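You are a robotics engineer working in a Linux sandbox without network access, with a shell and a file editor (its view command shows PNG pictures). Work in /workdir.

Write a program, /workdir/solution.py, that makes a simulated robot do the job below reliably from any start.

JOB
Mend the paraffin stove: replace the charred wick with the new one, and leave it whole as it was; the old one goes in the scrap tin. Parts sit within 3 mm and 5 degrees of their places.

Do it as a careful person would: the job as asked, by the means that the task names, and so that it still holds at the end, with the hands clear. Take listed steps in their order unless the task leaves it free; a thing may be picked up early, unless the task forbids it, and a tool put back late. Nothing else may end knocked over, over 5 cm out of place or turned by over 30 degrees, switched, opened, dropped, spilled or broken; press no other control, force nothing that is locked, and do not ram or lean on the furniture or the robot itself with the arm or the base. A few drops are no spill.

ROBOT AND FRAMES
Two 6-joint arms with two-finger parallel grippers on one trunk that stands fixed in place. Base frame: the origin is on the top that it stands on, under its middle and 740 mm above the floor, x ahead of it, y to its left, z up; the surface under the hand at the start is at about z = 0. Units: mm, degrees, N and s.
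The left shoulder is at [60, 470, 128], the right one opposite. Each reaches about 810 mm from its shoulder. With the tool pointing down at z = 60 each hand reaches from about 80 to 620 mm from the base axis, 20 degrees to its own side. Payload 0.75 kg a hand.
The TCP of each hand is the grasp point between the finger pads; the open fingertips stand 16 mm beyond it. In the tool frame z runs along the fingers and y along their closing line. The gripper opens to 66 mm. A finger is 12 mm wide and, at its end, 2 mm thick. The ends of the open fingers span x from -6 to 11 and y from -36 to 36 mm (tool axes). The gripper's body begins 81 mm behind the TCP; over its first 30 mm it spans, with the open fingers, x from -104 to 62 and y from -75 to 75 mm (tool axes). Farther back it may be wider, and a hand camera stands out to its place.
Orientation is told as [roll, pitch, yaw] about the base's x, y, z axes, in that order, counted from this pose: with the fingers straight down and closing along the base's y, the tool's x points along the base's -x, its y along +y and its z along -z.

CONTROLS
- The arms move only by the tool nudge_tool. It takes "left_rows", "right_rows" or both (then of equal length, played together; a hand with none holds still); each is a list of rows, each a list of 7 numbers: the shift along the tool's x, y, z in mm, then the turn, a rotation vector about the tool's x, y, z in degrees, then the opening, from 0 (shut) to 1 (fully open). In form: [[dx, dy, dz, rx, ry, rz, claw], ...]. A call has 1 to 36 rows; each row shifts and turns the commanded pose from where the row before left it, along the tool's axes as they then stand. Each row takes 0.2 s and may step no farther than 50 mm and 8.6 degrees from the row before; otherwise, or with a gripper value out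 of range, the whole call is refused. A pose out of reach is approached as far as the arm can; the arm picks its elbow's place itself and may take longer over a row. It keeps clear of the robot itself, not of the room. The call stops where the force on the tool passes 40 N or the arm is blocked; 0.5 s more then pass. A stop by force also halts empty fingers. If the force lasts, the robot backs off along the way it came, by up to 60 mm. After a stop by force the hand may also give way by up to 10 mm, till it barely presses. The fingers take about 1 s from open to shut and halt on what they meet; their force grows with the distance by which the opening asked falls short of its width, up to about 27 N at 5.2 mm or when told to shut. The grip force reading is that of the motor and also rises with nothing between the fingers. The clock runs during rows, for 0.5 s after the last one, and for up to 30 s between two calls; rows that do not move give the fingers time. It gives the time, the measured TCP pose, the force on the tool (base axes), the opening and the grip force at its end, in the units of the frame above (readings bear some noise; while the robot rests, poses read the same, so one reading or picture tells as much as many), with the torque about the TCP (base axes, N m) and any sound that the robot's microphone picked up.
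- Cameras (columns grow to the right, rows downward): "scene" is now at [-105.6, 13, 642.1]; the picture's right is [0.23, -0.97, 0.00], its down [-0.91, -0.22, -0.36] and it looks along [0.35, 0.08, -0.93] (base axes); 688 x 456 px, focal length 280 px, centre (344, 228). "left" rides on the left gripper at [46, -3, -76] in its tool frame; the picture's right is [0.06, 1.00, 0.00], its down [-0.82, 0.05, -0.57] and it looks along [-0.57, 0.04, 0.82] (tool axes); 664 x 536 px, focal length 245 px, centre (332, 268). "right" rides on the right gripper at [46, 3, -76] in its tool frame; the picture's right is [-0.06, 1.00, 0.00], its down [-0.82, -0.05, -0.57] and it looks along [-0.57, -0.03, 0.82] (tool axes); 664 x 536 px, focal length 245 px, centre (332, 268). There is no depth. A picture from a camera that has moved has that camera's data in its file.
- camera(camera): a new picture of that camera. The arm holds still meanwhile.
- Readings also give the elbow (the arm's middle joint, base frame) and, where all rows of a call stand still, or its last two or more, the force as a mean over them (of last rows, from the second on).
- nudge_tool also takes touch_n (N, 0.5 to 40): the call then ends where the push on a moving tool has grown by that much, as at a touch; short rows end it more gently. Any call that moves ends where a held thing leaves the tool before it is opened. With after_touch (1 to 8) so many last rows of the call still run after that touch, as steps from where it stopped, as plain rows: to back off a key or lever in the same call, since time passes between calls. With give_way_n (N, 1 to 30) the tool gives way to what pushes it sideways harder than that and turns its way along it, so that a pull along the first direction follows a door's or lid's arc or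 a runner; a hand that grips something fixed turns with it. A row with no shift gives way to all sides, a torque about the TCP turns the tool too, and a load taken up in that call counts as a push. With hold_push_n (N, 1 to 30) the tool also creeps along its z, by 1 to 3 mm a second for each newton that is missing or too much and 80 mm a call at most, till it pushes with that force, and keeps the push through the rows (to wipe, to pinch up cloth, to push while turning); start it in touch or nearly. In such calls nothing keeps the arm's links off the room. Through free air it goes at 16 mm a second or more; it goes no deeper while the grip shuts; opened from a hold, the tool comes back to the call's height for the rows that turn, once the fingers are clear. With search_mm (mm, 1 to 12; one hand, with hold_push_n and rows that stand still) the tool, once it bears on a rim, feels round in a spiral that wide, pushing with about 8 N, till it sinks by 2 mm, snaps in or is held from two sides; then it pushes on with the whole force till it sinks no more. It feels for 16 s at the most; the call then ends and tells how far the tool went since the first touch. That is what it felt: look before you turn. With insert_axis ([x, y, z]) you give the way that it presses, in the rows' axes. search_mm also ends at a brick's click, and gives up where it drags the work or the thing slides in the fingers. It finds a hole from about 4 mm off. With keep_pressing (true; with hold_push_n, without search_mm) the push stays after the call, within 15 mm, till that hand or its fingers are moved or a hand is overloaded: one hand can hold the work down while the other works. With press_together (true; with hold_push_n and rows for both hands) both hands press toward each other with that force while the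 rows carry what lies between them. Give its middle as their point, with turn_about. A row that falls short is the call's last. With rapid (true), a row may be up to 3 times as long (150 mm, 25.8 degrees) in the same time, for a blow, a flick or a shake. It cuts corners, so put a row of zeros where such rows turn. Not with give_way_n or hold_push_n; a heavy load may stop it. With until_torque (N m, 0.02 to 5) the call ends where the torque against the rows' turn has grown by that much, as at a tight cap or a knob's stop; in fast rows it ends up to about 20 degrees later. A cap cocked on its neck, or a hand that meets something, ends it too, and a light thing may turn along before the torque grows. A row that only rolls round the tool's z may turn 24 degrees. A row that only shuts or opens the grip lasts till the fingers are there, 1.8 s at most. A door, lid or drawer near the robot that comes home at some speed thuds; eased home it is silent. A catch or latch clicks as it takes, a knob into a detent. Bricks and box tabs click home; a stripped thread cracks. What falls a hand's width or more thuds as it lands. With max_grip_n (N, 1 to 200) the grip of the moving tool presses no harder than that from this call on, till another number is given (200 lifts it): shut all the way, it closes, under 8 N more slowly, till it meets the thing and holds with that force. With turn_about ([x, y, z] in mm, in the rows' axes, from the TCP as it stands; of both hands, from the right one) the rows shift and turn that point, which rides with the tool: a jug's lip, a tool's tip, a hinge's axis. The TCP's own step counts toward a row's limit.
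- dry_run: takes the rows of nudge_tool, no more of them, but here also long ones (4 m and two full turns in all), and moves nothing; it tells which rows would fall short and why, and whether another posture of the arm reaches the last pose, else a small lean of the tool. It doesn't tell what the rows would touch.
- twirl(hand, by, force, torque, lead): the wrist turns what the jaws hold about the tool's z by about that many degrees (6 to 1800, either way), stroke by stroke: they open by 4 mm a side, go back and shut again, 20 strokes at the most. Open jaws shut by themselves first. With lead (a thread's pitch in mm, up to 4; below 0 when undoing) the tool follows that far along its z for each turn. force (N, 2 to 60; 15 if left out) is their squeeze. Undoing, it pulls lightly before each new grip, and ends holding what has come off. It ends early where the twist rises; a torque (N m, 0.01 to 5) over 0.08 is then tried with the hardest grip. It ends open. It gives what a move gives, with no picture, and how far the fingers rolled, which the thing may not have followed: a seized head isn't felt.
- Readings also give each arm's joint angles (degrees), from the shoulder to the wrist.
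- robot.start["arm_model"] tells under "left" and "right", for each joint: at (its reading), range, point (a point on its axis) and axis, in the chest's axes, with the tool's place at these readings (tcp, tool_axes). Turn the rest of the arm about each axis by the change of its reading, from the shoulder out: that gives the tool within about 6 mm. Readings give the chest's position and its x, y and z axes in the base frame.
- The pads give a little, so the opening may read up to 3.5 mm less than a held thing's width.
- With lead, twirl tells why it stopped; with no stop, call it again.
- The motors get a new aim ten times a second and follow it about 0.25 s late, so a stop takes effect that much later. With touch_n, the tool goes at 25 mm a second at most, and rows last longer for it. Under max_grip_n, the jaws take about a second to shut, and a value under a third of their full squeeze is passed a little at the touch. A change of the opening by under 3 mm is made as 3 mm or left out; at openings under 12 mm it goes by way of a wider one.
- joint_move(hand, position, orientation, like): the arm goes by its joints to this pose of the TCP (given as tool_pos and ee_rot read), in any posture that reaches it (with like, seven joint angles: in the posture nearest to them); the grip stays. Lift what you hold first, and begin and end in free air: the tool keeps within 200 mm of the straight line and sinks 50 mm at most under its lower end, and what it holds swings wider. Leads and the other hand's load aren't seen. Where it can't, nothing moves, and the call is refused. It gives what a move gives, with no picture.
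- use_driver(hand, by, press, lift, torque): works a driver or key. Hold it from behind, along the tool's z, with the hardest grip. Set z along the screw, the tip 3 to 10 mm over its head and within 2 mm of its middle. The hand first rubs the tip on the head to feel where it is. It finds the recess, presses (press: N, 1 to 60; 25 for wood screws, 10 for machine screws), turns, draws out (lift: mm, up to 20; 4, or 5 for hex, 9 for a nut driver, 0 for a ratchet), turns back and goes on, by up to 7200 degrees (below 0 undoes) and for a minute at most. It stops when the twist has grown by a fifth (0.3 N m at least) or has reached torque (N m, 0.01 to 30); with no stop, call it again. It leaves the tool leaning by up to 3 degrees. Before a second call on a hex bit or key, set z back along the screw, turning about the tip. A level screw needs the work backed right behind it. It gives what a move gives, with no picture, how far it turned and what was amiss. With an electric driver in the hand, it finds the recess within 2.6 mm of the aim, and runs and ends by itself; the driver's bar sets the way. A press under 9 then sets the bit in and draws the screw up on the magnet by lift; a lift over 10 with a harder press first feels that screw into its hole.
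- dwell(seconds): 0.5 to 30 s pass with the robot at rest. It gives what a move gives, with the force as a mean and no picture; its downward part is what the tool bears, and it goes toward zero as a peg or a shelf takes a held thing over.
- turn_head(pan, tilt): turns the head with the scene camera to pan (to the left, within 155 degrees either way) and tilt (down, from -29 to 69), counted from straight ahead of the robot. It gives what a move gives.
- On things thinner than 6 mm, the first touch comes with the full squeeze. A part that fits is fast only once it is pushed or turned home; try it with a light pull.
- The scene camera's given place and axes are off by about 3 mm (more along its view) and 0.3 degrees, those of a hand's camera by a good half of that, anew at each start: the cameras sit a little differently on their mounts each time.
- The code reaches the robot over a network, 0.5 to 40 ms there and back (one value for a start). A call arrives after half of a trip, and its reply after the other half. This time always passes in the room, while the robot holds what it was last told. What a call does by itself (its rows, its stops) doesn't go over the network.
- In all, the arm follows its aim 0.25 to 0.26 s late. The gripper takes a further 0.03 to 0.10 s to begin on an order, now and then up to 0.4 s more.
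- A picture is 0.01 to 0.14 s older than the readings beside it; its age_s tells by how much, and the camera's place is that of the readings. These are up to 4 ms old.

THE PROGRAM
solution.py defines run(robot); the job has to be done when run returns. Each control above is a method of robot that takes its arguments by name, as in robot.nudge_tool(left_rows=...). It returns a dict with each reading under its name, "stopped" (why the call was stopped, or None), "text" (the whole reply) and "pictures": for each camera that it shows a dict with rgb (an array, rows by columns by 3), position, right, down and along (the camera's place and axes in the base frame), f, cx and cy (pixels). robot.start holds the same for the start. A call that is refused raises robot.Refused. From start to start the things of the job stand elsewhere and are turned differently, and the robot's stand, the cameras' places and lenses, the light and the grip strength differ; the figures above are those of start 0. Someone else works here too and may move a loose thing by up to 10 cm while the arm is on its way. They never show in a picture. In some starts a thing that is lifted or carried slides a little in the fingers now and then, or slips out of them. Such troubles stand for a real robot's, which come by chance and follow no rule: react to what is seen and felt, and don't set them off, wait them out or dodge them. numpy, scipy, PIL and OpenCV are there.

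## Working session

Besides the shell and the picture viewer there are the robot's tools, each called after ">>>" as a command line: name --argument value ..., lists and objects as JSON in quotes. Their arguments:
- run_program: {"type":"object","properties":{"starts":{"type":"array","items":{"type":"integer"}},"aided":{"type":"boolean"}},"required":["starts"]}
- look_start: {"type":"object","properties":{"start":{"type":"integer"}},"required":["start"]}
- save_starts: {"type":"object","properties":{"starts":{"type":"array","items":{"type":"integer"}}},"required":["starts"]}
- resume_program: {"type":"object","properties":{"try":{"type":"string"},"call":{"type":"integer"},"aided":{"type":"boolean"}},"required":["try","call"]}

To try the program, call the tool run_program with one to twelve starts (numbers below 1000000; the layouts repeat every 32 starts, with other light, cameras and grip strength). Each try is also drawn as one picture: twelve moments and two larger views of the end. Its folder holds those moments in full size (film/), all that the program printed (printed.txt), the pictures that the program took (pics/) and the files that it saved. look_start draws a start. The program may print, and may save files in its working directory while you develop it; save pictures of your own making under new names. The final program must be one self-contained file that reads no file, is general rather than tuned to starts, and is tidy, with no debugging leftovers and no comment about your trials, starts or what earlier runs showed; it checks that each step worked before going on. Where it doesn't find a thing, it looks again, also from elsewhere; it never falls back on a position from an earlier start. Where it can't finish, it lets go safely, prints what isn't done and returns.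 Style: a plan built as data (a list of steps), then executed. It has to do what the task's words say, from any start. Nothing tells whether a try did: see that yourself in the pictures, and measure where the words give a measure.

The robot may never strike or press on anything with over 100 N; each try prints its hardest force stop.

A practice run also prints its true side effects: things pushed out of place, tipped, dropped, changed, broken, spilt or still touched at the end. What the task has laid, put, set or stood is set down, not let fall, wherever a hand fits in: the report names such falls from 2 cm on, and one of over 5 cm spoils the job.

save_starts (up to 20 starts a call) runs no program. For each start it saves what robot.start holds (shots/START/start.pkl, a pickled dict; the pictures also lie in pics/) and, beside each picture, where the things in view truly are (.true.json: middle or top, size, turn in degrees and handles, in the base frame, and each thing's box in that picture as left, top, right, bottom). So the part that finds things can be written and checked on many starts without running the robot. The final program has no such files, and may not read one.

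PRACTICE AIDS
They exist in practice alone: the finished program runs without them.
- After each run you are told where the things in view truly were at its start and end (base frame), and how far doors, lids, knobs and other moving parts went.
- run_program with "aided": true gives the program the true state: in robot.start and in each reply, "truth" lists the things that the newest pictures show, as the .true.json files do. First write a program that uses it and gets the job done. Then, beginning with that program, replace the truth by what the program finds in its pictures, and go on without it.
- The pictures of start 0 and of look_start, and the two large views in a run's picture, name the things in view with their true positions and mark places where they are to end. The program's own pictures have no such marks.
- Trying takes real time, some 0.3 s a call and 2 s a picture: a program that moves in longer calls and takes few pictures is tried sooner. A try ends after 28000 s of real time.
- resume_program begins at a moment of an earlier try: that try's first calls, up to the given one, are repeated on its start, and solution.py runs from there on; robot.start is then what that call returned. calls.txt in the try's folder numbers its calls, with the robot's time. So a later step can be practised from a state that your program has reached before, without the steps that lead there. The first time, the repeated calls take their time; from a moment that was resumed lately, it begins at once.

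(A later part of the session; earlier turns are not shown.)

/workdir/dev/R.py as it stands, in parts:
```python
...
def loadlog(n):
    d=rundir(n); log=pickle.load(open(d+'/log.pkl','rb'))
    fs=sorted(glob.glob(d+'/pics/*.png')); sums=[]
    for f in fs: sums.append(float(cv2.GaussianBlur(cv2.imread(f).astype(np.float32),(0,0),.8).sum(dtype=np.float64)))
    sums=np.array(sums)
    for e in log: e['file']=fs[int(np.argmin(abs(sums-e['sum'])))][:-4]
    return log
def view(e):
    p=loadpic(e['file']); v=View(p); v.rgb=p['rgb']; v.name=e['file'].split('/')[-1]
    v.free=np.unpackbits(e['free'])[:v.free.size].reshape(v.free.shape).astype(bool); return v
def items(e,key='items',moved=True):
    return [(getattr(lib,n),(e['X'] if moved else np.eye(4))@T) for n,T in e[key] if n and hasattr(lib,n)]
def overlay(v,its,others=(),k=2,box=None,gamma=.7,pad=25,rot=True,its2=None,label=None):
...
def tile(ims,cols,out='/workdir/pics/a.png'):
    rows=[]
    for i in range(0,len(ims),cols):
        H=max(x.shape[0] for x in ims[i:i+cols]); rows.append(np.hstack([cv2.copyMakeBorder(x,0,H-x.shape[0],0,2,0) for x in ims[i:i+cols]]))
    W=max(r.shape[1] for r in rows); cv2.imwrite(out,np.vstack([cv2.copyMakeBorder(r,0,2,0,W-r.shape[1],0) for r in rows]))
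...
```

```bash
cd /workdir && grep -B3 -A4 " m266 " runs/025_start27/debug.txt | cut -c1-180; echo; grep -B3 -A4 " m291 " runs/019_start6/debug.txt | cut -c1-180; echo;  grep -B3 -A4 " m189 " runs/020_start7/debug.txt | cut -c1-180; echo; grep -B3 -A3 " m65 " runs/025_start24/debug.txt | cut -c1-180; echo; grep -B3 -A3 " m248 " runs/025_start25/debug.txt | cut -c1-180; echo;  grep -B3 -A3 " m50 " runs/020_start17/debug.txt | cut -c1-180; cd dev; python3 - <<'EOF'
from R import *
ims=[]
for run,m in (('025_start27',266),('020_start7',189),('020_start10',101),('025_start24',65),('025_start25',248),('025_start28',80)):
    e=loadlog(run)[m]; v=view(e)
    ims.append(overlay(v,items(e),items(e,'others',False),k=1,box=(0,0,*v.free.shape[::-1]),its2=items(e,moved=False),label=f"{run} m{m} {e['score']:.2f}"))
tile(ims,3)
EOF
```

```text
   783-784 l relax  pad [139.1  83.4 232.7] lag [ 0.5 -0.4 -0.1] F [ 0. -8.  2.] gap 23.8 load [173.  100.8  72.4] tilt [-0.2 -0.3] yaw 0
   784-785 l set_gap  pad [141.3  83.6 233.4] lag [ 2.6 -0.2  0.6] F [ 2. -7.  3.] gap 42.8
   785-789 l slide True pad [140.4  83.3 266.8] lag [ 0.9  1.  -1.1] F [-0.  6. -5.] gap 42.8
        m266 (790, 'left') TAN+WIC+COL+INN+OUT+SPR sc 0.66 seen 0.09 sur 1.0 rot 0.2 d [-0.07  0.93  0.11]
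        m267 (790, 'left') DRU sc 0.91 seen 0.81 sur 0.3 rot 0.3 d [1.07 0.67 0.95]
   789-790 l inspect  pad [140.   83.8 266.6] lag [ 0.9  1.  -1.1] F [-0.  6. -5.] gap 42.8
## 790 drum: at the stove
   790-791 l travel  pad [250.7 419.3 337.3] lag [-0.3 -0.3 -2.2] F [-2. -0. -6.] gap 42.8

   672-673 l set_gap  pad [212.  117.3 232.9] lag [0.3 0.  0. ] F [ 0. -5. -1.] gap 42.6
   673-677 l slide True pad [212.7 117.6 265.8] lag [1.  1.  0.2] F [-2.  6. -6.] gap 42.6
        T stove drum (171, 101, 158, -90, 0)
        m291 (678, 'left') TAN+WIC+COL+INN+OUT+SPR sc 0.69 seen 0.09 sur 0.5 rot 0.2 d [-0.06 -0.07  0.04]
        m292 (678, 'left') DRU sc 0.78 seen 0.71 sur 0.1 rot 0.2 d [ 0.5  -0.27  0.  ]
   677-678 l inspect  pad [211.7 117.4 266.1] lag [1.  1.  0.2] F [-2.  6. -6.] gap 42.6
## 678 drum: at the stove
   678-679 l travel  pad [249.8 420.5 337.8] lag [-1.1  0.8 -1.7] F [-2.  0. -8.] gap 42.6

   496-497 r travel  pad [171.3   1.9 283.2] lag [-1.1 -0.2 -1.1] F [ 1.  2. -7.] gap 56.8 load [171.4   2.2 215. ] tilt [0.1 0.1] yaw 0
        T outer flame tube (167, 1, 257, -90, 0)
        m188 (498, 'right') OUT sc 0.77 seen 0.76 sur 0.0 rot 0.0 d [-0.02  0.03  0.02]
        m189 (498, 'right') TAN+WIC+COL+INN sc 0.58 seen 0.27 sur 1.6 rot 0.4 d [-2.31  1.35  0.39]
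   497-498 r sight_load  pad [170.5   2.  282.3] lag [-1.1 -0.2 -1.1] F [ 1.  2. -7.] gap 56.8 load [170.2   2.2 214.1] tilt [0.4 0.2] yaw 0
   498-499 r settle  pad [172.4   2.3 277.9] lag [0. 0. 0.] F [ 3. 14.  5.] gap 56.8 load [172.7   3.  209.8] tilt [-0.1 -0.2] yaw 0
        T outer flame tube (170, 1, 194, -91, 0)
        m190 (501, 'right') OUT sc 0.75 seen 0.76 sur 0.0 rot 0.1 d [-0.04 -0.07 -0.14]

        T wick collar (170, 100, 100, -90, 0)
        T inner flame tube (171, 100, 171, -91, 0)
        T charred wick (170, 100, 98, -92, 0)
        m65 (186, 'right') INN sc 0.37 seen 0.84 sur 2.0 rot 1.2 d [-0.11  2.2   0.8 ]
        m66 (186, 'right') INN sc 0.79 seen 0.83 sur 4.6 rot 0.6 d [ -0.37 -11.17   6.34]
   185-186 r sight_load  pad [170.2 102.4 206.3] lag [ 0.4 -1.  -6.5] F [ -2. -14.  -6.] gap 34.2 load [169.8 103.1 131.1] tilt [0.6 0. ] yaw -0
   186-187 r travel  pad [229.6 -88.2 108.8] lag [0.2 2.2 3.6] F [0. 1. 4.] gap 34.2 load [230.3 -87.1  33.6] tilt [-0.  -0.5] yaw -30

   819-820 r set_gap  pad [ 341.1 -168.2   23.5] lag [ 0.4 -0.8 -0.2] F [-6. -6.  1.] gap 12.6
   820-822 r slide True pad [ 340.6 -168.    42.9] lag [ 0.9 -0.6 -0.5] F [-1.  0. -8.] gap 12.4 load [ 339.5 -167.    19.4] tilt [-0.1 -0. ] yaw -0
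        T flame spreader (338, -166, 23, -94, 0)
        m248 (823, 'right') SPR sc 0.30 seen 0.75 sur 14.4 rot 1.2 d [-1.95 -4.2  -2.81]
        m249 (823, 'right') SPR sc 0.86 seen 0.83 sur 4.6 rot 0.3 d [ -1.55 -11.58   5.2 ]
   822-823 r sight_load  pad [ 340.6 -168.    42.9] lag [ 0.9 -0.6 -0.5] F [-1.  0. -8.] gap 12.4 load [ 340.6 -167.5    6.7] tilt [0.2 0. ] yaw -0
   823-824 r travel  pad [172.8  -0.8 251.4] lag [ 0.1  0.8 -0.9] F [-1. -5. -0.] gap 12.4 load [173.3  -0.5 215.2] tilt [-0.6  0.4] yaw -0

        T wick collar (170, 1, 100, -89, 0)
        T outer flame tube (169, 2, 229, -89, 1)
        T charred wick (170, 0, 98, -90, 0)
        m50 (146, 'right') OUT sc 0.26 seen 0.74 sur 5.5 rot 1.4 d [-0.55 -2.45  2.01]
        m51 (146, 'right') OUT sc 0.85 seen 0.92 sur 14.3 rot 1.8 d [ -1.58 -20.01  10.37]
   145-146 r sight_load  pad [166.6   1.  278.3] lag [-1.7  0.5 -2.2] F [ -2. -10.  -8.] gap 56.8 load [167.9   1.  186.4] tilt [-1.2 -1. ] yaw -0
   146-147 r travel  pad [ 547.  -399.4  116.3] lag [-4.4  0.1 -5.6] F [-10.  -2.  -1.] gap 56.8 load [ 543.1 -398.6   24.5] tilt [ 1.4 -0.7] yaw -60
```

View /workdir/pics/a.png

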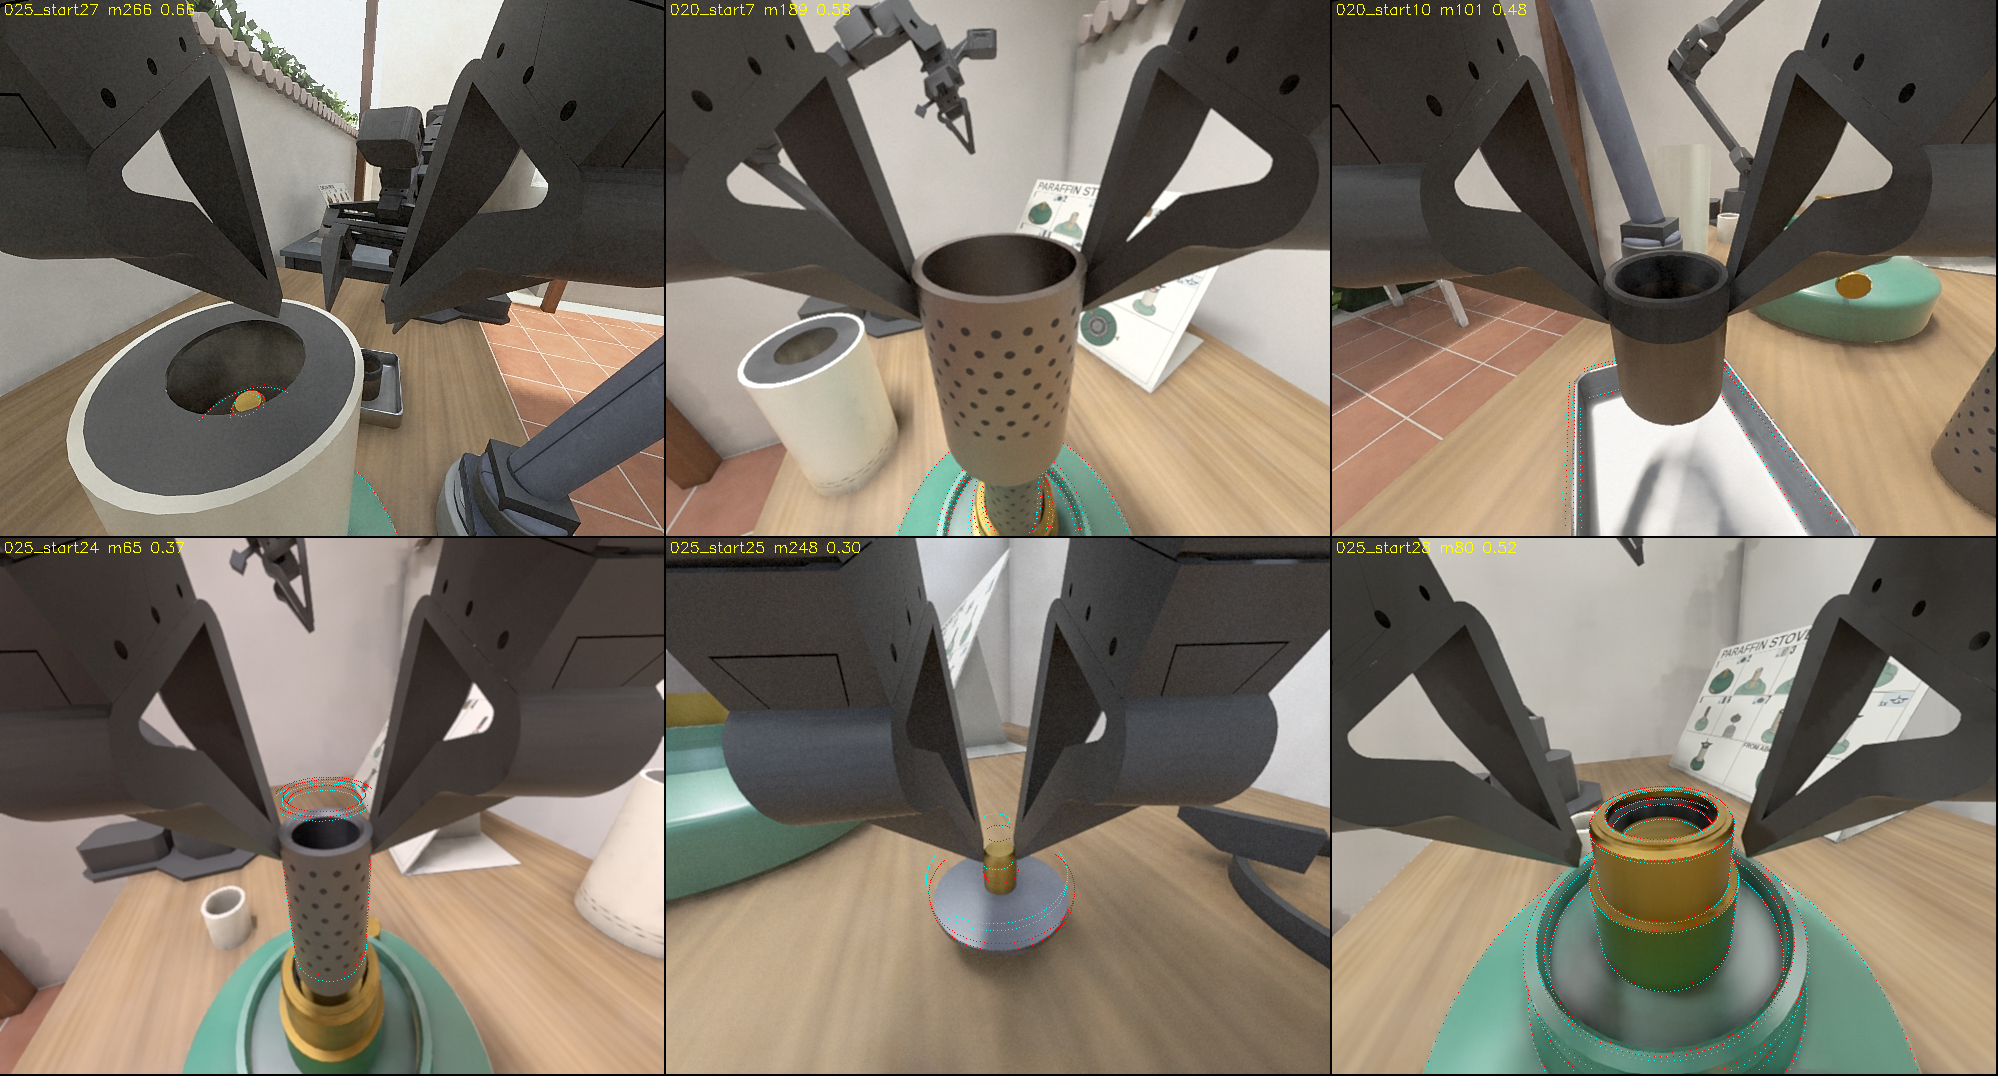

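```bash
cd /workdir && wc -l src/*.py && cat src/a_core.py src/c_parts.py
```

```text
  211 src/a_core.py
  340 src/b_vision.py
  116 src/c_parts.py
  251 src/d_hand.py
  235 src/e_table.py
  481 src/f_job.py
 1634 total
"""Mend the paraffin stove: strip it, swap the wick, and build it up again.

The arms' readings are some millimetres and degrees off, so every grasp and every fit is aimed by
matching the parts' outlines in the hand camera's picture. Units: mm and degrees; poses are 4 x 4.
"""
import math
from dataclasses import dataclass

import cv2
import numpy as np
from scipy.spatial import ConvexHull
from scipy.spatial.distance import cdist
from scipy.spatial.transform import Rotation


class Trouble(Exception):
    """A step that can't be finished."""


# ---------------------------------------------------------------- poses

UP = np.array([0.0, 0.0, 1.0])


def turn(axis, degrees):
    c, s = math.cos(math.radians(degrees)), math.sin(math.radians(degrees))
    if axis == "x":
        return np.array([[1, 0, 0], [0, c, -s], [0, s, c]])
    if axis == "y":
        return np.array([[c, 0, s], [0, 1, 0], [-s, 0, c]])
    return np.array([[c, -s, 0], [s, c, 0], [0, 0, 1]])


def pose(position=(0, 0, 0), rotation=np.eye(3)):
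    T = np.eye(4)
    T[:3, :3], T[:3, 3] = rotation, position
    return T


def inverse(T):
    return pose(-T[:3, :3].T @ T[:3, 3], T[:3, :3].T)


def carry(T, points):
    return np.asarray(points, float) @ T[:3, :3].T + T[:3, 3]


def rotvec(R):
    return Rotation.from_matrix(R).as_rotvec()


def twist(x):
    """The pose of a rotation vector (radians) and a shift."""
    return pose(x[3:], Rotation.from_rotvec(x[:3]).as_matrix())


def untwist(T):
    return np.r_[rotvec(T[:3, :3]), T[:3, 3]]


def nudged(T, x):
    """T turned about its own origin and shifted, both in the outer frame's axes."""
    return pose(T[:3, 3] + x[3:], Rotation.from_rotvec(x[:3]).as_matrix() @ T[:3, :3])


def raised(T, height):
    return pose(T[:3, 3] + height * UP, T[:3, :3])


def between(A, B, share):
    return nudged(A, share * np.r_[rotvec(B[:3, :3] @ A[:3, :3].T), B[:3, 3] - A[:3, 3]])


def apart(A, B, lever):
    """How far two poses differ, with a turn counted at a lever."""
    return np.linalg.norm(untwist(inverse(A) @ B) * [lever, lever, lever, 1, 1, 1])


def steps(A, B, spacing):
    """Poses on the straight way from A to B, without A."""
    turned = math.degrees(np.linalg.norm(rotvec(B[:3, :3] @ A[:3, :3].T)))
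    count = max(1, math.ceil(max(np.linalg.norm(B[:3, 3] - A[:3, 3]) / spacing, turned / 6)))
    return [between(A, B, (i + 1) / count) for i in range(count)]


def heading(T):
    return math.degrees(math.atan2(T[1, 0] - T[0, 1], T[0, 0] + T[1, 1]))


def tilt(T):
    return math.degrees(math.acos(np.clip(T[2, 2], -1, 1)))


def upright(position, yaw=0.0):
    return pose(position, turn("z", yaw))


def wrapped(degrees, period=360.0):
    return (degrees + period / 2) % period - period / 2


def flat_grid(reach, pitch):
    """Points of a level grid that reaches so far to each side."""
    x, y = np.meshgrid(*(np.arange(-r, r + pitch / 2, pitch) for r in np.broadcast_to(reach, 2)))
    return np.c_[x.ravel(), y.ravel(), np.zeros(x.size)]


def spread(degrees, mm):
    """A covariance of a twist from its standard deviations."""
    return np.diag(np.r_[np.radians(np.broadcast_to(degrees, 3)), np.broadcast_to(mm, 3)] ** 2)


def into_camera(camera, point):
    """Maps a twist about a point (outer axes) to the same twist in the camera's frame."""
    back = camera[:3, :3].T
    lever = np.cross(np.eye(3), camera[:3, 3] - point).T
    return np.block([[back, np.zeros((3, 3))], [back @ lever, back]])


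# ---------------------------------------------------------------- the arms' geometry

SIDES = {"left": 1.0, "right": -1.0}
FINGERS_DOWN = np.diag([-1.0, 1.0, -1.0])
TOOL_AXES = np.array([[0.0, 0, 1], [0, 1, 0], [-1, 0, 0]])
UPPER_ARM, FOREARM, HAND_LENGTH = np.array([59.55, 0, 300]), 300.0, 199.7
JOINT_LOW = np.array([-172, -100, 24, -170, 12, -170])
JOINT_HIGH = np.array([172, 67, 172, 170, 122, 170])


def shoulder(side):
    return np.array([60, 470 * SIDES[side], 128])


def linkage(side, q):
    """The tool's pose, the elbow and the wrist at these six joint angles."""
    s = -SIDES[side]
    R = turn("z", s * q[0]) @ turn("y", q[1])
    elbow = shoulder(side) + R @ UPPER_ARM
    R = R @ turn("y", q[2] - 90)
    wrist = elbow + FOREARM * R[:, 0]
    R = R @ turn("x", s * q[3]) @ turn("y", q[4]) @ turn("x", s * q[5])
    return pose(wrist + HAND_LENGTH * R[:, 0], R @ TOOL_AXES), elbow, wrist


def forward(side, q):
    return linkage(side, q)[0]


def joints_for(side, T):
    """Joint angles for a tool pose; a pose beyond reach gets a stretched elbow."""
    s = -SIDES[side]
    w = T[:3, 3] - HAND_LENGTH * T[:3, 2] - shoulder(side)
    upper, crank = np.linalg.norm(UPPER_ARM), math.atan2(UPPER_ARM[0], UPPER_ARM[2])
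    bend = math.acos(np.clip((w @ w - upper**2 - FOREARM**2) / (2 * upper * FOREARM), -1, 1))
    sweep = math.atan2(w[1], w[0])
    lift = math.atan2(math.hypot(w[0], w[1]), w[2]) - crank
    lift -= math.atan2(FOREARM * math.sin(bend), upper + FOREARM * math.cos(bend))
    arm = turn("z", math.degrees(sweep)) @ turn("y", math.degrees(lift + bend + crank) - 90)
    M = arm.T @ T[:3, :3] @ TOOL_AXES.T
    wrist = s * math.atan2(M[1, 0], -M[2, 0]), math.acos(np.clip(M[0, 0], -1, 1)), s * math.atan2(M[0, 1], M[0, 2])
    return np.degrees([s * sweep, lift, bend + crank, *wrist])


def ease(q):
    """How many degrees the joints are from the ends of their useful ranges."""
    return min((q - JOINT_LOW).min(), (JOINT_HIGH - q).min())


def joint_twists(side, q):
    """The tool's twist (about the TCP, base axes) for one degree of each joint."""
    T = forward(side, q)
    moved = [forward(side, q + 0.01 * step) for step in np.eye(6)]
    return np.array([np.r_[rotvec(M[:3, :3] @ T[:3, :3].T), M[:3, 3] - T[:3, 3]] for M in moved]).T / 0.01


def bearing(side, point):
    d = np.asarray(point[:2]) - shoulder(side)[:2]
    return math.degrees(math.atan2(d[1], d[0]))


def tool_axes(azimuth, lean):
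    """Fingers down and leaning toward the azimuth, closing level across it."""
    return turn("z", azimuth) @ turn("y", -lean) @ FINGERS_DOWN



# The robot's bulk, as rows of (x, y, z, radius).

def chain(start, end, radius, count):
    return np.c_[np.linspace(start, end, count), np.full(count, radius)]


def moved_balls(T, balls):
    return np.c_[carry(T, balls[:, :3]), balls[:, 3]]


FINGER_BALLS = np.array([[4, 2, 9, 8], [3, 8, -9, 14], [0, 15, -32, 24], [-5, 24, -60, 28]], float)
PALM_BALLS = np.array([[x, y, -98, 24] for x in (-80, -50, -20, 10, 38) for y in (-52, -18, 18, 52)]
                      + [[0, 0, -130, 42], [0, 0, -165, 42], [0, 0, -200, 42], [-70, 0, -130, 42]], float)
TRUNK_BALLS = np.vstack([[0, 0, 20, 55], chain((-10, 0, 60), (-110, 0, 600), 34, 16),
                         *(chain((60, y, 30), (60, y, 130), 68, 3) for y in (-470, 470))])


def arm_balls(side, q, gap):
    """The upper arm, and everything beyond the elbow."""
    T, elbow, wrist = linkage(side, q)
    finger = FINGER_BALLS + [0, gap / 2, 0, 0]
    gripper = moved_balls(T, np.vstack([finger, finger * [1, -1, 1, 1], PALM_BALLS]))
    middle = (elbow + wrist) / 2
    return (np.vstack([chain(shoulder(side), elbow, 30, 8), chain(elbow, middle, 36, 4)[:-1]]),
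            np.vstack([chain(middle, wrist, 30, 4), gripper]))

# ---------------------------------------------------------------- the parts

TANK = Shape([(0, 0, -1), (98, 0, -1), (100, 3, -1), (100, 38.4, 0), (99.1, 41.7, 0), (96.6, 45, 0), (59.9, 60, 1),
              (55.9, 72, 1), (55.9, 84, 1), (51.7, 84, 1), (49.85, 80.9, 1), (49.85, 72, 1), (17.9, 72, 1),
              (17.9, 113.5, 0), (16.7, 116, 1), (0, 116, -1)], fittings=[(118, 0), (118, 82)])
WICK = Shape([(18.5, 0, -1), (22.45, 0, 1), (22.45, 50.4, 0), (21.4, 52, 1), (19.6, 52, 0), (18.5, 50.5, 1),
              (18.5, 0, -1)])
CHARRED = Shape(np.insert(np.c_[WICK.corners, WICK.kinds], 2, (22.45, 38, 1), axis=0))
COLLAR = Shape([(23, 0, -1), (29.6, 0, 1), (29.6, 29.9, 1), (26.1, 30, 1), (26.1, 53.4, 1), (24.15, 56.2, 0),
                (20.2, 56.5, 1), (20.2, 53, -1), (23, 53, -1), (23, 0, -1)])
INNER = Shape([(13.3, 0, -1), (16.4, 0, 0), (17.9, 1.5, 0), (17.9, 80, 1), (14.7, 80.1, 1), (13.3, 77.8, 1),
               (13.3, 0, -1)])
OUTER = Shape([(26.4, 0, -1), (29.7, 0, 1), (29.7, 86, 1), (26.4, 86, 1), (26.4, 0, -1)])
SPREADER = Shape([(0, 0, -1), (11.3, 0, 1), (12.7, 2.5, 0), (12.7, 8.9, -1), (28.3, 8.9, 1), (28.3, 12, 1),
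                  (6.8, 15.2, 1), (6.8, 30.4, 0), (5.5, 33, 1), (0, 33, -1)])
DRUM = Shape([(45, 0, -1), (49.2, 0, 1), (49.2, 172, 1), (45.8, 172, 1), (25.85, 172, 1), (25.85, 170, -1),
              (45, 170, -1), (45, 0, -1)])
FINS = [plate([(30, 12), (62, 12), (85, 26), (85, 34), (30, 34)], 4, yaw) for yaw in (45, 135, 225, 315)]
SUPPORT = Shape([(50.2, 0, -1), (54.9, 0, 1), (54.9, 12, 1), (50.2, 12, -1), (50.2, 0, -1)],
                [line for lines, _ in FINS for line in lines], [block for _, block in FINS])


def tin_shape(length=60.0, width=50.0, height=30.0, wall=3.0, floor=4.0, rounding=8.0):
    lines, walls = [], []
    for yaw, out, half in ((0, length, width), (90, width, length), (180, length, width), (270, width, length)):
        R = turn("z", yaw)
        for x, z, facing in ((out, height, UP), (out - wall, height, UP), (out - wall, floor, -R[:, 0])):
            lines.append((R @ [x, rounding - half, z], R @ [x, half - rounding, z], facing))
        corners = [[x, y, z] for x in (out - wall, out) for y in (-half, half) for z in (0, height)]
        walls.append(half_spaces(corners @ R.T))
    return Shape(lines=lines, blocks=walls)


TIN = tin_shape()
EASEL = plate([(-96.5, 0), (96.5, 0), (52, 265)], 210, 0)
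LEAFLET = Shape(lines=EASEL[0], blocks=[EASEL[1]])


FULL_GAP = 66.0
PAD = np.array([3.5, 0.0, 10.0])  # where the fingers bear, in the tool's frame


@dataclass(frozen=True)
class Fit:
    """How a part sits on the stove, and how it is held."""
    shape: Shape
    seat: float  # the height of its foot on the stove
    mouth: float  # the height at which its foot meets the part that guides it
    pads: float  # the height of the finger pads above its foot
    width: float  # between the fingers
    across: float = 0.0  # from its axis to the middle of the grip
    force: float = 200.0
    lean: float = 30.0  # of the fingers, from straight down
    finned: bool = False  # held along one of four fins
    pinched: bool = False  # held by its lid, so that it blinds the hand's camera
    drags: str = None  # the part inside it that may come off with it

    @property
    def opening(self):
        return min(self.width + 19, FULL_GAP)

    def grips(self):
        """Tool poses in the part's frame, each with its cost; any of them may be turned about the part."""
        for lean in sorted(range(15, 81, 5), key=lambda lean: abs(lean - self.lean - 1)):
            ahead = (self.shape.height - self.pads) * math.tan(math.radians(lean)) if self.pinched else 0
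            for across in sorted({self.across, -self.across}):
                R = tool_axes(0, lean)
                grip = pose([ahead, across, self.pads] - R @ PAD, R)
                yield abs(lean - self.lean) / 5, upright((0, 0, 0), 45 if self.finned else 0) @ grip


PARTS = {
    "new wick": Fit(WICK, seat=72, mouth=116, pads=38, width=44, force=15),
    "charred wick": Fit(CHARRED, seat=72, mouth=116, pads=38, width=44, force=15),
    "collar": Fit(COLLAR, seat=72, mouth=124, pads=42, width=51, drags="charred wick"),
    "inner flame tube": Fit(INNER, seat=116, mouth=127, pads=62, width=34.5),
    "outer flame tube": Fit(OUTER, seat=102, mouth=128.5, pads=68, width=58),
    "flame spreader": Fit(SPREADER, seat=187, mouth=196, pads=24.5, width=12.5),
    "drum": Fit(DRUM, seat=72, mouth=84, pads=162, width=24, across=36, lean=35, pinched=True),
    "pan support": Fit(SUPPORT, seat=232, mouth=244, pads=29, width=54.5, across=57.5, finned=True),
}


@dataclass(eq=False)
class Thing:
    name: str
    shape: Shape
    pose: np.ndarray = None
    base: "Thing" = None  # what it sits on or in, if not the table
    lost: bool = False  # then its pose is the last one known

    @property
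    def place(self):
        return self.pose[:3, 3]

    @property
    def fit(self):
        return PARTS[self.name]


class Rig:
    """The robot and its newest readings."""

    def __init__(self, robot):
        self.robot, self.state = robot, robot.start

    def call(self, name, **arguments):
        try:
            self.state = getattr(self.robot, name)(**arguments)
        except self.robot.Refused as refusal:
            raise Trouble(f"{name} was refused: {refusal}") from refusal
        return self.state

    def picture(self, camera):
        return self.robot.camera(camera=camera)["pictures"][camera]
```

```bash
cd /workdir && cat src/b_vision.py
```

```text
# ---------------------------------------------------------------- shapes and their outlines

UNSEEN, SMOOTH, SHARP = -1, 0, 1


class Shape:
    """A body of revolution about z, with any flat-sided pieces.

    section: its (radius, height, kind) corners, anticlockwise. lines: straight edges as (start, end,
    normals of the two faces that meet there). blocks: convex pieces as half spaces; they hide things.
    fittings: (radius, height) of anything else that stands out from it and has to be kept clear of.
    """

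    def __init__(self, section=(), lines=(), blocks=(), fittings=()):
        section = np.reshape(np.array(section, float), (-1, 3))
        self.corners, self.kinds = section[:, :2], section[:, 2]
        self.lines, self.blocks = lines, blocks
        outermost = np.vstack([self.corners, *fittings])
        self.hull = half_spaces(np.vstack([outermost, outermost * [-1, 1]])) if len(section) else None
        extremes = np.vstack([self.corners, *([math.hypot(*line[0][:2]), line[0][2]] for line in lines)])
        self.radius, self.height = extremes.max(0)

    def bulk(self):
        """Balls of no size that fill the cylinder round the shape."""
        a = np.radians(np.arange(0, 360, 22.5))
        level = np.vstack([[0, 0], np.c_[np.cos(a), np.sin(a)], np.c_[np.cos(a), np.sin(a)][::2] / 2]) * self.radius
        heights = np.linspace(0, self.height, 2 + int(self.height / 40))
        return np.array([[x, y, z, 0] for z in heights for x, y in level])

    def distance(self, points):
        """How far each point is, at the least, from the shape's bulk."""
        gaps = [(points @ planes[:, :3].T + planes[:, 3]).max(1) for planes in self.blocks]
        if self.hull is not None:
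            gaps.append((np.c_[np.hypot(*points.T[:2]), points[:, 2]] @ self.hull[:, :2].T + self.hull[:, 2]).max(1))
        return np.min(gaps, axis=0)

    def round_outline(self, eye, pitch):
        """Rows of (corner, next corner, share, angle, tangent), about `pitch` radians apart to the eye."""
        corners, rows = self.corners, [np.zeros((0, 7))]
        sides = np.diff(corners, axis=0)
        normals = np.c_[sides[:, 1], -sides[:, 0]] / np.linalg.norm(sides, axis=1)[:, None]
        away, toward = math.hypot(eye[0], eye[1]), math.atan2(eye[1], eye[0])
        for i, (r, z) in enumerate(corners):
            if r <= 0 or self.kinds[i] == UNSEEN:
                continue
            distance = max(30.0, math.hypot(away - r / 2, eye[2] - z))
            count = int(np.clip(2 * math.pi * r / distance / pitch, 16, 200))
            a = (np.arange(count) + 0.5) * 2 * math.pi / count
            first, second = (n[0] * (away * np.cos(a) - r) + n[1] * (eye[2] - z) > 0
                             for n in normals[[i - 1, i % len(normals)]])
            a = a[first | second if self.kinds[i] == SHARP else first ^ second] + toward
            rows.append(np.c_[np.full((len(a), 2), i), 0 * a, a, -np.sin(a), np.cos(a), 0 * a])
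        for i, ((r, z), side, n) in enumerate(zip(corners, sides, normals)):
            if n[0] < 0.05 or self.kinds[i] == self.kinds[i + 1] == UNSEEN:
                continue
            graze = (r - n[1] / n[0] * (eye[2] - z)) / max(away, 1e-6)
            if abs(graze) < 1:
                for a in (toward - math.acos(graze), toward + math.acos(graze)):
                    out = np.array([math.cos(a), math.sin(a), 0])
                    along = side[0] * out + side[1] * UP
                    t = self.shares(r * out + z * UP - eye, along, pitch)
                    rows.append(np.c_[np.tile([i, i + 1], (len(t), 1)), t, np.tile([a, *along], (len(t), 1))])
        return np.vstack(rows)

    @staticmethod
    def shares(ray, along, pitch):
        ray = ray + along / 2
        seen = math.sqrt(max((along @ along) * (ray @ ray) - (along @ ray) ** 2, 0)) / (ray @ ray)
        count = int(np.clip(seen / pitch, 1, 200))
        return (np.arange(count) + 0.5) / count

    def outline(self, eye, pitch):
        """Points on the edges and silhouettes that face the eye, with their tangents."""
        rows = self.round_outline(eye, pitch)
        first, second = self.corners[rows[:, 0].astype(int)], self.corners[rows[:, 1].astype(int)]
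        r, z = (first + (second - first) * rows[:, 2:3]).T
        points, tangents = [np.c_[r * np.cos(rows[:, 3]), r * np.sin(rows[:, 3]), z]], [rows[:, 4:]]
        for start, end, *normals in self.lines:
            if any((eye - start) @ n > 0 for n in normals):
                t = self.shares(start - eye, end - start, pitch)
                points.append(start + t[:, None] * (end - start))
                tangents.append(np.tile(end - start, (len(t), 1)))
        return np.vstack(points), np.vstack(tangents)

    def hides(self, points, eye, skin=1.5):
        """Whether the shape lies between each point and the eye."""
        length = np.linalg.norm(eye - points, axis=1)[:, None]
        ray = (eye - points) / length
        r, z = self.corners[:-1].T
        dr, dz = np.diff(self.corners, axis=0).T
        dz = np.where(np.abs(dz) < 1e-3, 1e-3, dz)
        u0, u1 = (points[:, 2:] - z) / dz, ray[:, 2:] / dz
        r0, r1 = r + dr * u0, dr * u1
        a = (ray[:, :2] ** 2).sum(1)[:, None] - r1**2
        b = (points[:, :2] * ray[:, :2]).sum(1)[:, None] - r0 * r1
        square = b * b - a * ((points[:, :2] ** 2).sum(1)[:, None] - r0**2)
        hidden = np.zeros(len(points), bool)
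        for sign in (-1, 1):
            t = (sign * np.sqrt(np.maximum(square, 0)) - b) / np.where(a == 0, 1e-12, a)
            hidden |= ((square > 0) & (t > skin) & (t < length) & (np.abs(u0 + u1 * t - 0.5) <= 0.5)).any(1)
        for planes in self.blocks:
            slope = ray @ planes[:, :3].T
            t = -(points @ planes[:, :3].T + planes[:, 3]) / np.where(slope == 0, 1e-12, slope)
            enter = np.maximum(np.where(slope < 0, t, -np.inf).max(1), skin)
            hidden |= enter < np.minimum(np.where(slope >= 0, t, np.inf).min(1), length[:, 0])
        return hidden


def half_spaces(points):
    return np.unique(ConvexHull(points).equations.round(6), axis=0)


def plate(section, half_width, yaw):
    """Edges and half spaces of an upright plate with this anticlockwise (x, z) section."""
    R, lines = turn("z", yaw), []
    corners = np.array([[x, 0, z] for x, z in section], float) @ R.T
    sides = np.roll(corners, -1, axis=0) - corners
    across = R[:, 1] * half_width
    normals = np.cross(across, sides)
    for i, (corner, side) in enumerate(zip(corners, sides)):
        lines += [(corner + a, corner + side + a, normals[i], a) for a in (across, -across)]
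        lines.append((corner - across, corner + across, normals[i], normals[i - 1]))
    return lines, half_spaces(np.vstack([corners + across, corners - across]))


# ---------------------------------------------------------------- matching outlines in a picture

FINGER_EDGES = np.array([[16.1, 19.0, -22], [8.9, 0.37, 16.4], [-1.1, 0.08, 15.7], [-24.7, 6.6, -50]])
FINGER_HULLS = (np.vstack([FINGER_EDGES, [[9, 2, 16.4], [20, 4, -33], [20, 27, -33], [-25, 30, -58]]]),
                np.array([[x, y, z] for x, z in ((20, -33), (27, -45), (5, -75), (-30, -85)) for y in (5, 50)]))


SLANTS = 16


def hidden(points, items):
    """Which points of the camera's frame lie behind any of the (shape, pose) items."""
    behind = np.zeros(len(points), bool)
    for shape, T in items:
        back = inverse(T)
        behind[~behind] = shape.hides(carry(back, points[~behind]), back[:3, 3])
    return behind


def camera_pose(picture):
    axes = np.c_[picture["right"], picture["down"], picture["along"]]
    return pose(picture["position"], Rotation.from_matrix(axes).as_matrix())


class View:
    """A picture, prepared for finding edges. Its methods take points in the camera's frame."""

    def __init__(self, picture):
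        self.focal, self.centre = picture["f"], np.array([picture["cx"], picture["cy"]]) - 0.5
        self.image = cv2.GaussianBlur(picture["rgb"].astype(np.float32), (0, 0), 0.8)
        level = np.sqrt(cv2.GaussianBlur(self.image.mean(2), (0, 0), 2.0) + 15)[..., None] / 10
        self.slopes = [cv2.Sobel(self.image, -1, dx, 1 - dx, ksize=1) / (2 * level) for dx in (1, 0)]
        self.free = np.zeros(self.image.shape[:2], bool)
        self.free[3:-3, 3:-3] = True
        self.slants = {}

    def mask_fingers(self, mount, gap):
        mask = np.zeros(self.free.shape, np.uint8)
        for hull in FINGER_HULLS:
            for side in (-1, 1):
                pixels = self.project(carry(inverse(mount), (hull + [0, gap / 2, 0]) * [1, side, 1]))
                cv2.fillConvexPoly(mask, cv2.convexHull(pixels.round().astype(np.int32)), 1)
        self.free &= cv2.dilate(mask, np.ones((7, 7), np.uint8)) == 0

    def mask_balls(self, centres, radii):
        mask = np.zeros(self.free.shape, np.uint8)
        for centre, pixel, radius in zip(centres, self.project(centres).round().astype(int), radii):
            if centre[2] > radius:
                cv2.circle(mask, pixel.tolist(), int(self.focal * radius * np.linalg.norm(centre) / centre[2] ** 2), 1, -1)
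        self.free &= mask == 0

    def project(self, points):
        return self.focal * points[..., :2] / np.maximum(points[..., 2:], 1.0) + self.centre

    def sample(self, layer, pixels):
        x, y = np.moveaxis(pixels, -1, 0).astype(np.float32)
        return cv2.remap(layer, x, y, cv2.INTER_LINEAR, borderMode=cv2.BORDER_REFLECT)

    def cells(self, points):
        column, row = np.moveaxis(self.project(points).round().astype(int), -1, 0)
        return np.clip(row, 0, self.free.shape[0] - 1), np.clip(column, 0, self.free.shape[1] - 1)

    def shows(self, points):
        return (points[..., 2] > 15) & self.free[self.cells(points)]

    def outline(self, items, spacing):
        """Points on the outline of (shape, pose) items that these leave open, and its normals in the picture."""
        found = [[carry(T, p), t @ T[:3, :3].T] for shape, T in items
                 for p, t in [shape.outline(inverse(T)[:3, 3], spacing / self.focal)]]
        points, tangents = (np.vstack(column) for column in zip(*found))
        keep = ~hidden(points, items) & (points[:, 2] > 15)
        points, tangents = points[keep], tangents[keep]
        along = self.project(points + 1e-3 * tangents) - self.project(points)
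        along /= np.maximum(np.linalg.norm(along, axis=1), 1e-12)[:, None]
        return points, np.c_[-along[:, 1], along[:, 0]]

    def marks(self, items, others=(), spacing=4.0):
        """The visible outline of the items: its points, their pixels and normals there."""
        points, normals = self.outline(items, spacing)
        keep = self.shows(points) & ~hidden(points, others)
        return points[keep], self.project(points[keep]), normals[keep]

    def edges(self, pixels, normals, reach):
        """How far along each normal the nearest clear edge lies, and its weight from 0 to 1."""
        offsets = np.arange(-reach - 1, reach + 1.01, 0.5)
        along = np.c_[normals[:, 1], -normals[:, 0]]
        slope = sum(self.sample(layer, (pixels + k * along)[:, None] + offsets[:, None] * normals[:, None])
                    * normals[:, axis, None, None] for axis, layer in enumerate(self.slopes) for k in (-1.5, 0, 1.5))
        size = np.linalg.norm(slope, axis=2) / 3
        middle = size[:, 2:-2]
        merit = ((middle >= size[:, 1:-3]) & (middle > size[:, 3:-1])) * middle / (middle + 8)
        merit *= np.exp(-0.5 * (offsets[2:-2] / (0.6 * reach)) ** 2)
        best, row = merit.argmax(1) + 2, np.arange(len(size))
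        before, peak, after = size[row, best - 2], size[row, best], size[row, best + 2]
        fraction = np.clip((before - after) / (2 * np.minimum(before - 2 * peak + after, -1e-6)), -0.5, 0.5)
        return offsets[best] + fraction, (merit.max(1) > 0) * peak**2 / (peak**2 + 9)

    def edginess(self, points, normals, width):
        """For each row of points, how well edges of about the right slant lie within a width of them."""
        if width not in self.slants:
            (gx, gy), layers = self.slopes, []
            for a in np.arange(SLANTS) * math.pi / SLANTS:
                c, s = math.cos(a), math.sin(a)
                size = np.maximum(np.linalg.norm(c * gx + s * gy, axis=2) - np.linalg.norm(c * gy - s * gx, axis=2), 0)
                layer = cv2.dilate(size / (size + 4), np.ones((width | 1, width | 1)))
                layers.append(np.where(self.free, cv2.GaussianBlur(layer, (0, 0), 0.3 * width + 0.4), 0.3))
            self.slants[width] = np.array(layers, np.float32)
        slant = np.round(np.arctan2(normals[:, 1], normals[:, 0]) * SLANTS / math.pi).astype(int) % SLANTS
        return self.slants[width][(slant, *self.cells(points))].mean(-1)

    def leverage(self, points, normals):
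        """How many pixels each point moves along its normal for a twist in the camera's frame."""
        depth = points[:, 2:]
        g = self.focal * np.c_[normals / depth, -(normals * points[:, :2]).sum(1)[:, None] / depth**2]
        return np.c_[np.cross(points, g), g]

    def slid(self, items, others, covariance, count=4):
        """Likely motions of the items within their covariance, by sliding the outline over the picture."""
        points, pixels, normals = self.marks(items, others, spacing=7.0)
        if len(points) < 10:
            return []
        J = self.leverage(np.tile(points.mean(0), (2, 1)), np.eye(2))
        scatter = J @ covariance @ J.T
        reach = min(3 * math.sqrt(scatter.diagonal().max()), 60)
        if reach < 4:
            return []
        gain = covariance @ J.T @ np.linalg.inv(scatter)
        steps = np.arange(-reach, reach + 0.1, 1.5)
        twists = np.stack(np.meshgrid(steps, steps), -1).reshape(-1, 2) @ gain.T
        moved = points + np.cross(twists[:, None, :3], points) + twists[:, None, 3:]
        merit = self.edginess(moved, normals, 1).reshape(len(steps), -1)
        peaks = np.flatnonzero(merit >= cv2.dilate(merit, np.ones((3, 3))))
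        return [twist(twists[i]) for i in peaks[np.argsort(-merit.flat[peaks])][:count]]

    def scattered(self, items, others, covariance, middle, count=6):
        """The likeliest of many random motions round a middle one."""
        points, _, normals = self.marks([(shape, middle @ T) for shape, T in items], others, spacing=7.0)
        if len(points) < 10:
            return []
        twists = np.random.default_rng(0).multivariate_normal(np.zeros(6), covariance, 6000, method="eigh")
        moved = points + np.cross(twists[:, None, :3], points) + twists[:, None, 3:]
        return [twist(twists[i]) @ middle for i in np.argsort(-self.edginess(moved, normals, 3))[:count]]

    def match(self, items, covariance, others=()):
        """The rigid motion of the items, within a covariance, that lays their outline on the edges."""
        covariance = covariance + spread(0.01, 0.01)
        stiffness = np.linalg.inv(covariance)

        def best_of(motions, *rivals):
            return max([*rivals, *(self.refine(items, others, m, stiffness) for m in motions)], key=lambda m: m.merit)

        best = best_of([np.eye(4), *self.slid(items, others, covariance)])
        for share in (1.5, 0.5, 0.2):
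            if best.score < 0.7:
                middle = best.motion if share < 1 else np.eye(4)
                best = best_of(self.scattered(items, others, share * covariance, middle), best)
        return best

    def sweep(self, items, camera, middle, reach, yaws=(0,), grain=2, others=(), count=10):
        """Places, the best first, within reach of a middle, where the items stand on the table.

        The items' poses are counted from their foot. Gives (match, the foot's pose) pairs.
        """
        back, peaks = inverse(camera), []
        pitch = grain * np.linalg.norm(camera[:3, 3] - [*middle[:2], 0]) / self.focal
        shifts = pitch * flat_grid(7.5, 1)
        for cell in flat_grid(np.ceil(np.divide(reach, 16 * pitch) - 0.5), 1) * 16 * pitch + [*middle[:2], 0]:
            for yaw in yaws:
                points, normals = self.outline([(s, back @ upright(cell, yaw) @ T) for s, T in items], 2.0 * grain)
                if len(points) >= 10:
                    merit = self.edginess(points + (shifts @ back[:3, :3].T)[:, None], normals, grain + 1)
                    peaks.append((merit.max(), upright(cell + shifts[merit.argmax()], yaw)))
        found = []
        for _, foot in sorted(peaks, key=lambda peak: -peak[0])[:count]:
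            by_foot = into_camera(camera, foot[:3, 3])
            looseness = spread((0.3, 0.3, 5), (3 * pitch, 3 * pitch, 2))
            match = self.refine([(s, back @ foot @ T) for s, T in items], others, np.eye(4),
                                np.linalg.inv(by_foot @ looseness @ by_foot.T))
            foot = camera @ match.motion @ back @ foot
            found.append((match, upright([*foot[:2, 3], 0], heading(foot))))
        return sorted(found, key=lambda pair: -pair[0].merit)

    def refine(self, items, others, motion, stiffness):
        for reach in (7, 5, 4, 3, 2, 2):
            points, normals = self.outline([(shape, motion @ T) for shape, T in items], 4.0)
            seen = self.shows(points) & ~hidden(points, others)
            if seen.sum() < 10:
                return Match(motion, np.linalg.inv(stiffness))
            points, normals = points[seen], normals[seen]
            pixels = self.project(points)
            offsets, clear = self.edges(pixels, normals, reach)
            J, step, so_far = self.leverage(points, normals), np.zeros(6), untwist(motion)
            for _ in range(5):
                weights = clear / (1 + ((offsets - J @ step) / (0.25 * reach)) ** 2) ** 2 / max(1.0, 0.3 * reach) ** 2
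                information = J.T @ (J * weights[:, None]) + stiffness
                step = np.linalg.solve(information, J.T @ (weights * offsets) - stiffness @ so_far)
            motion = twist(step) @ motion
        score = float(np.mean(clear * np.exp(-0.5 * ((offsets - J @ step) / 0.7) ** 2)))
        surprise = untwist(motion) @ stiffness @ untwist(motion)
        return Match(motion, np.linalg.inv(information), score, seen.mean(), surprise)


@dataclass
class Match:
    motion: np.ndarray
    covariance: np.ndarray
    score: float = 0.0  # the share of the visible outline that lies on an edge
    seen: float = 0.0  # the share of the outline that is visible
    surprise: float = 0.0

    @property
    def merit(self):
        return self.score * min(1.0, 0.5 + self.seen) - 0.003 * self.surprise
```

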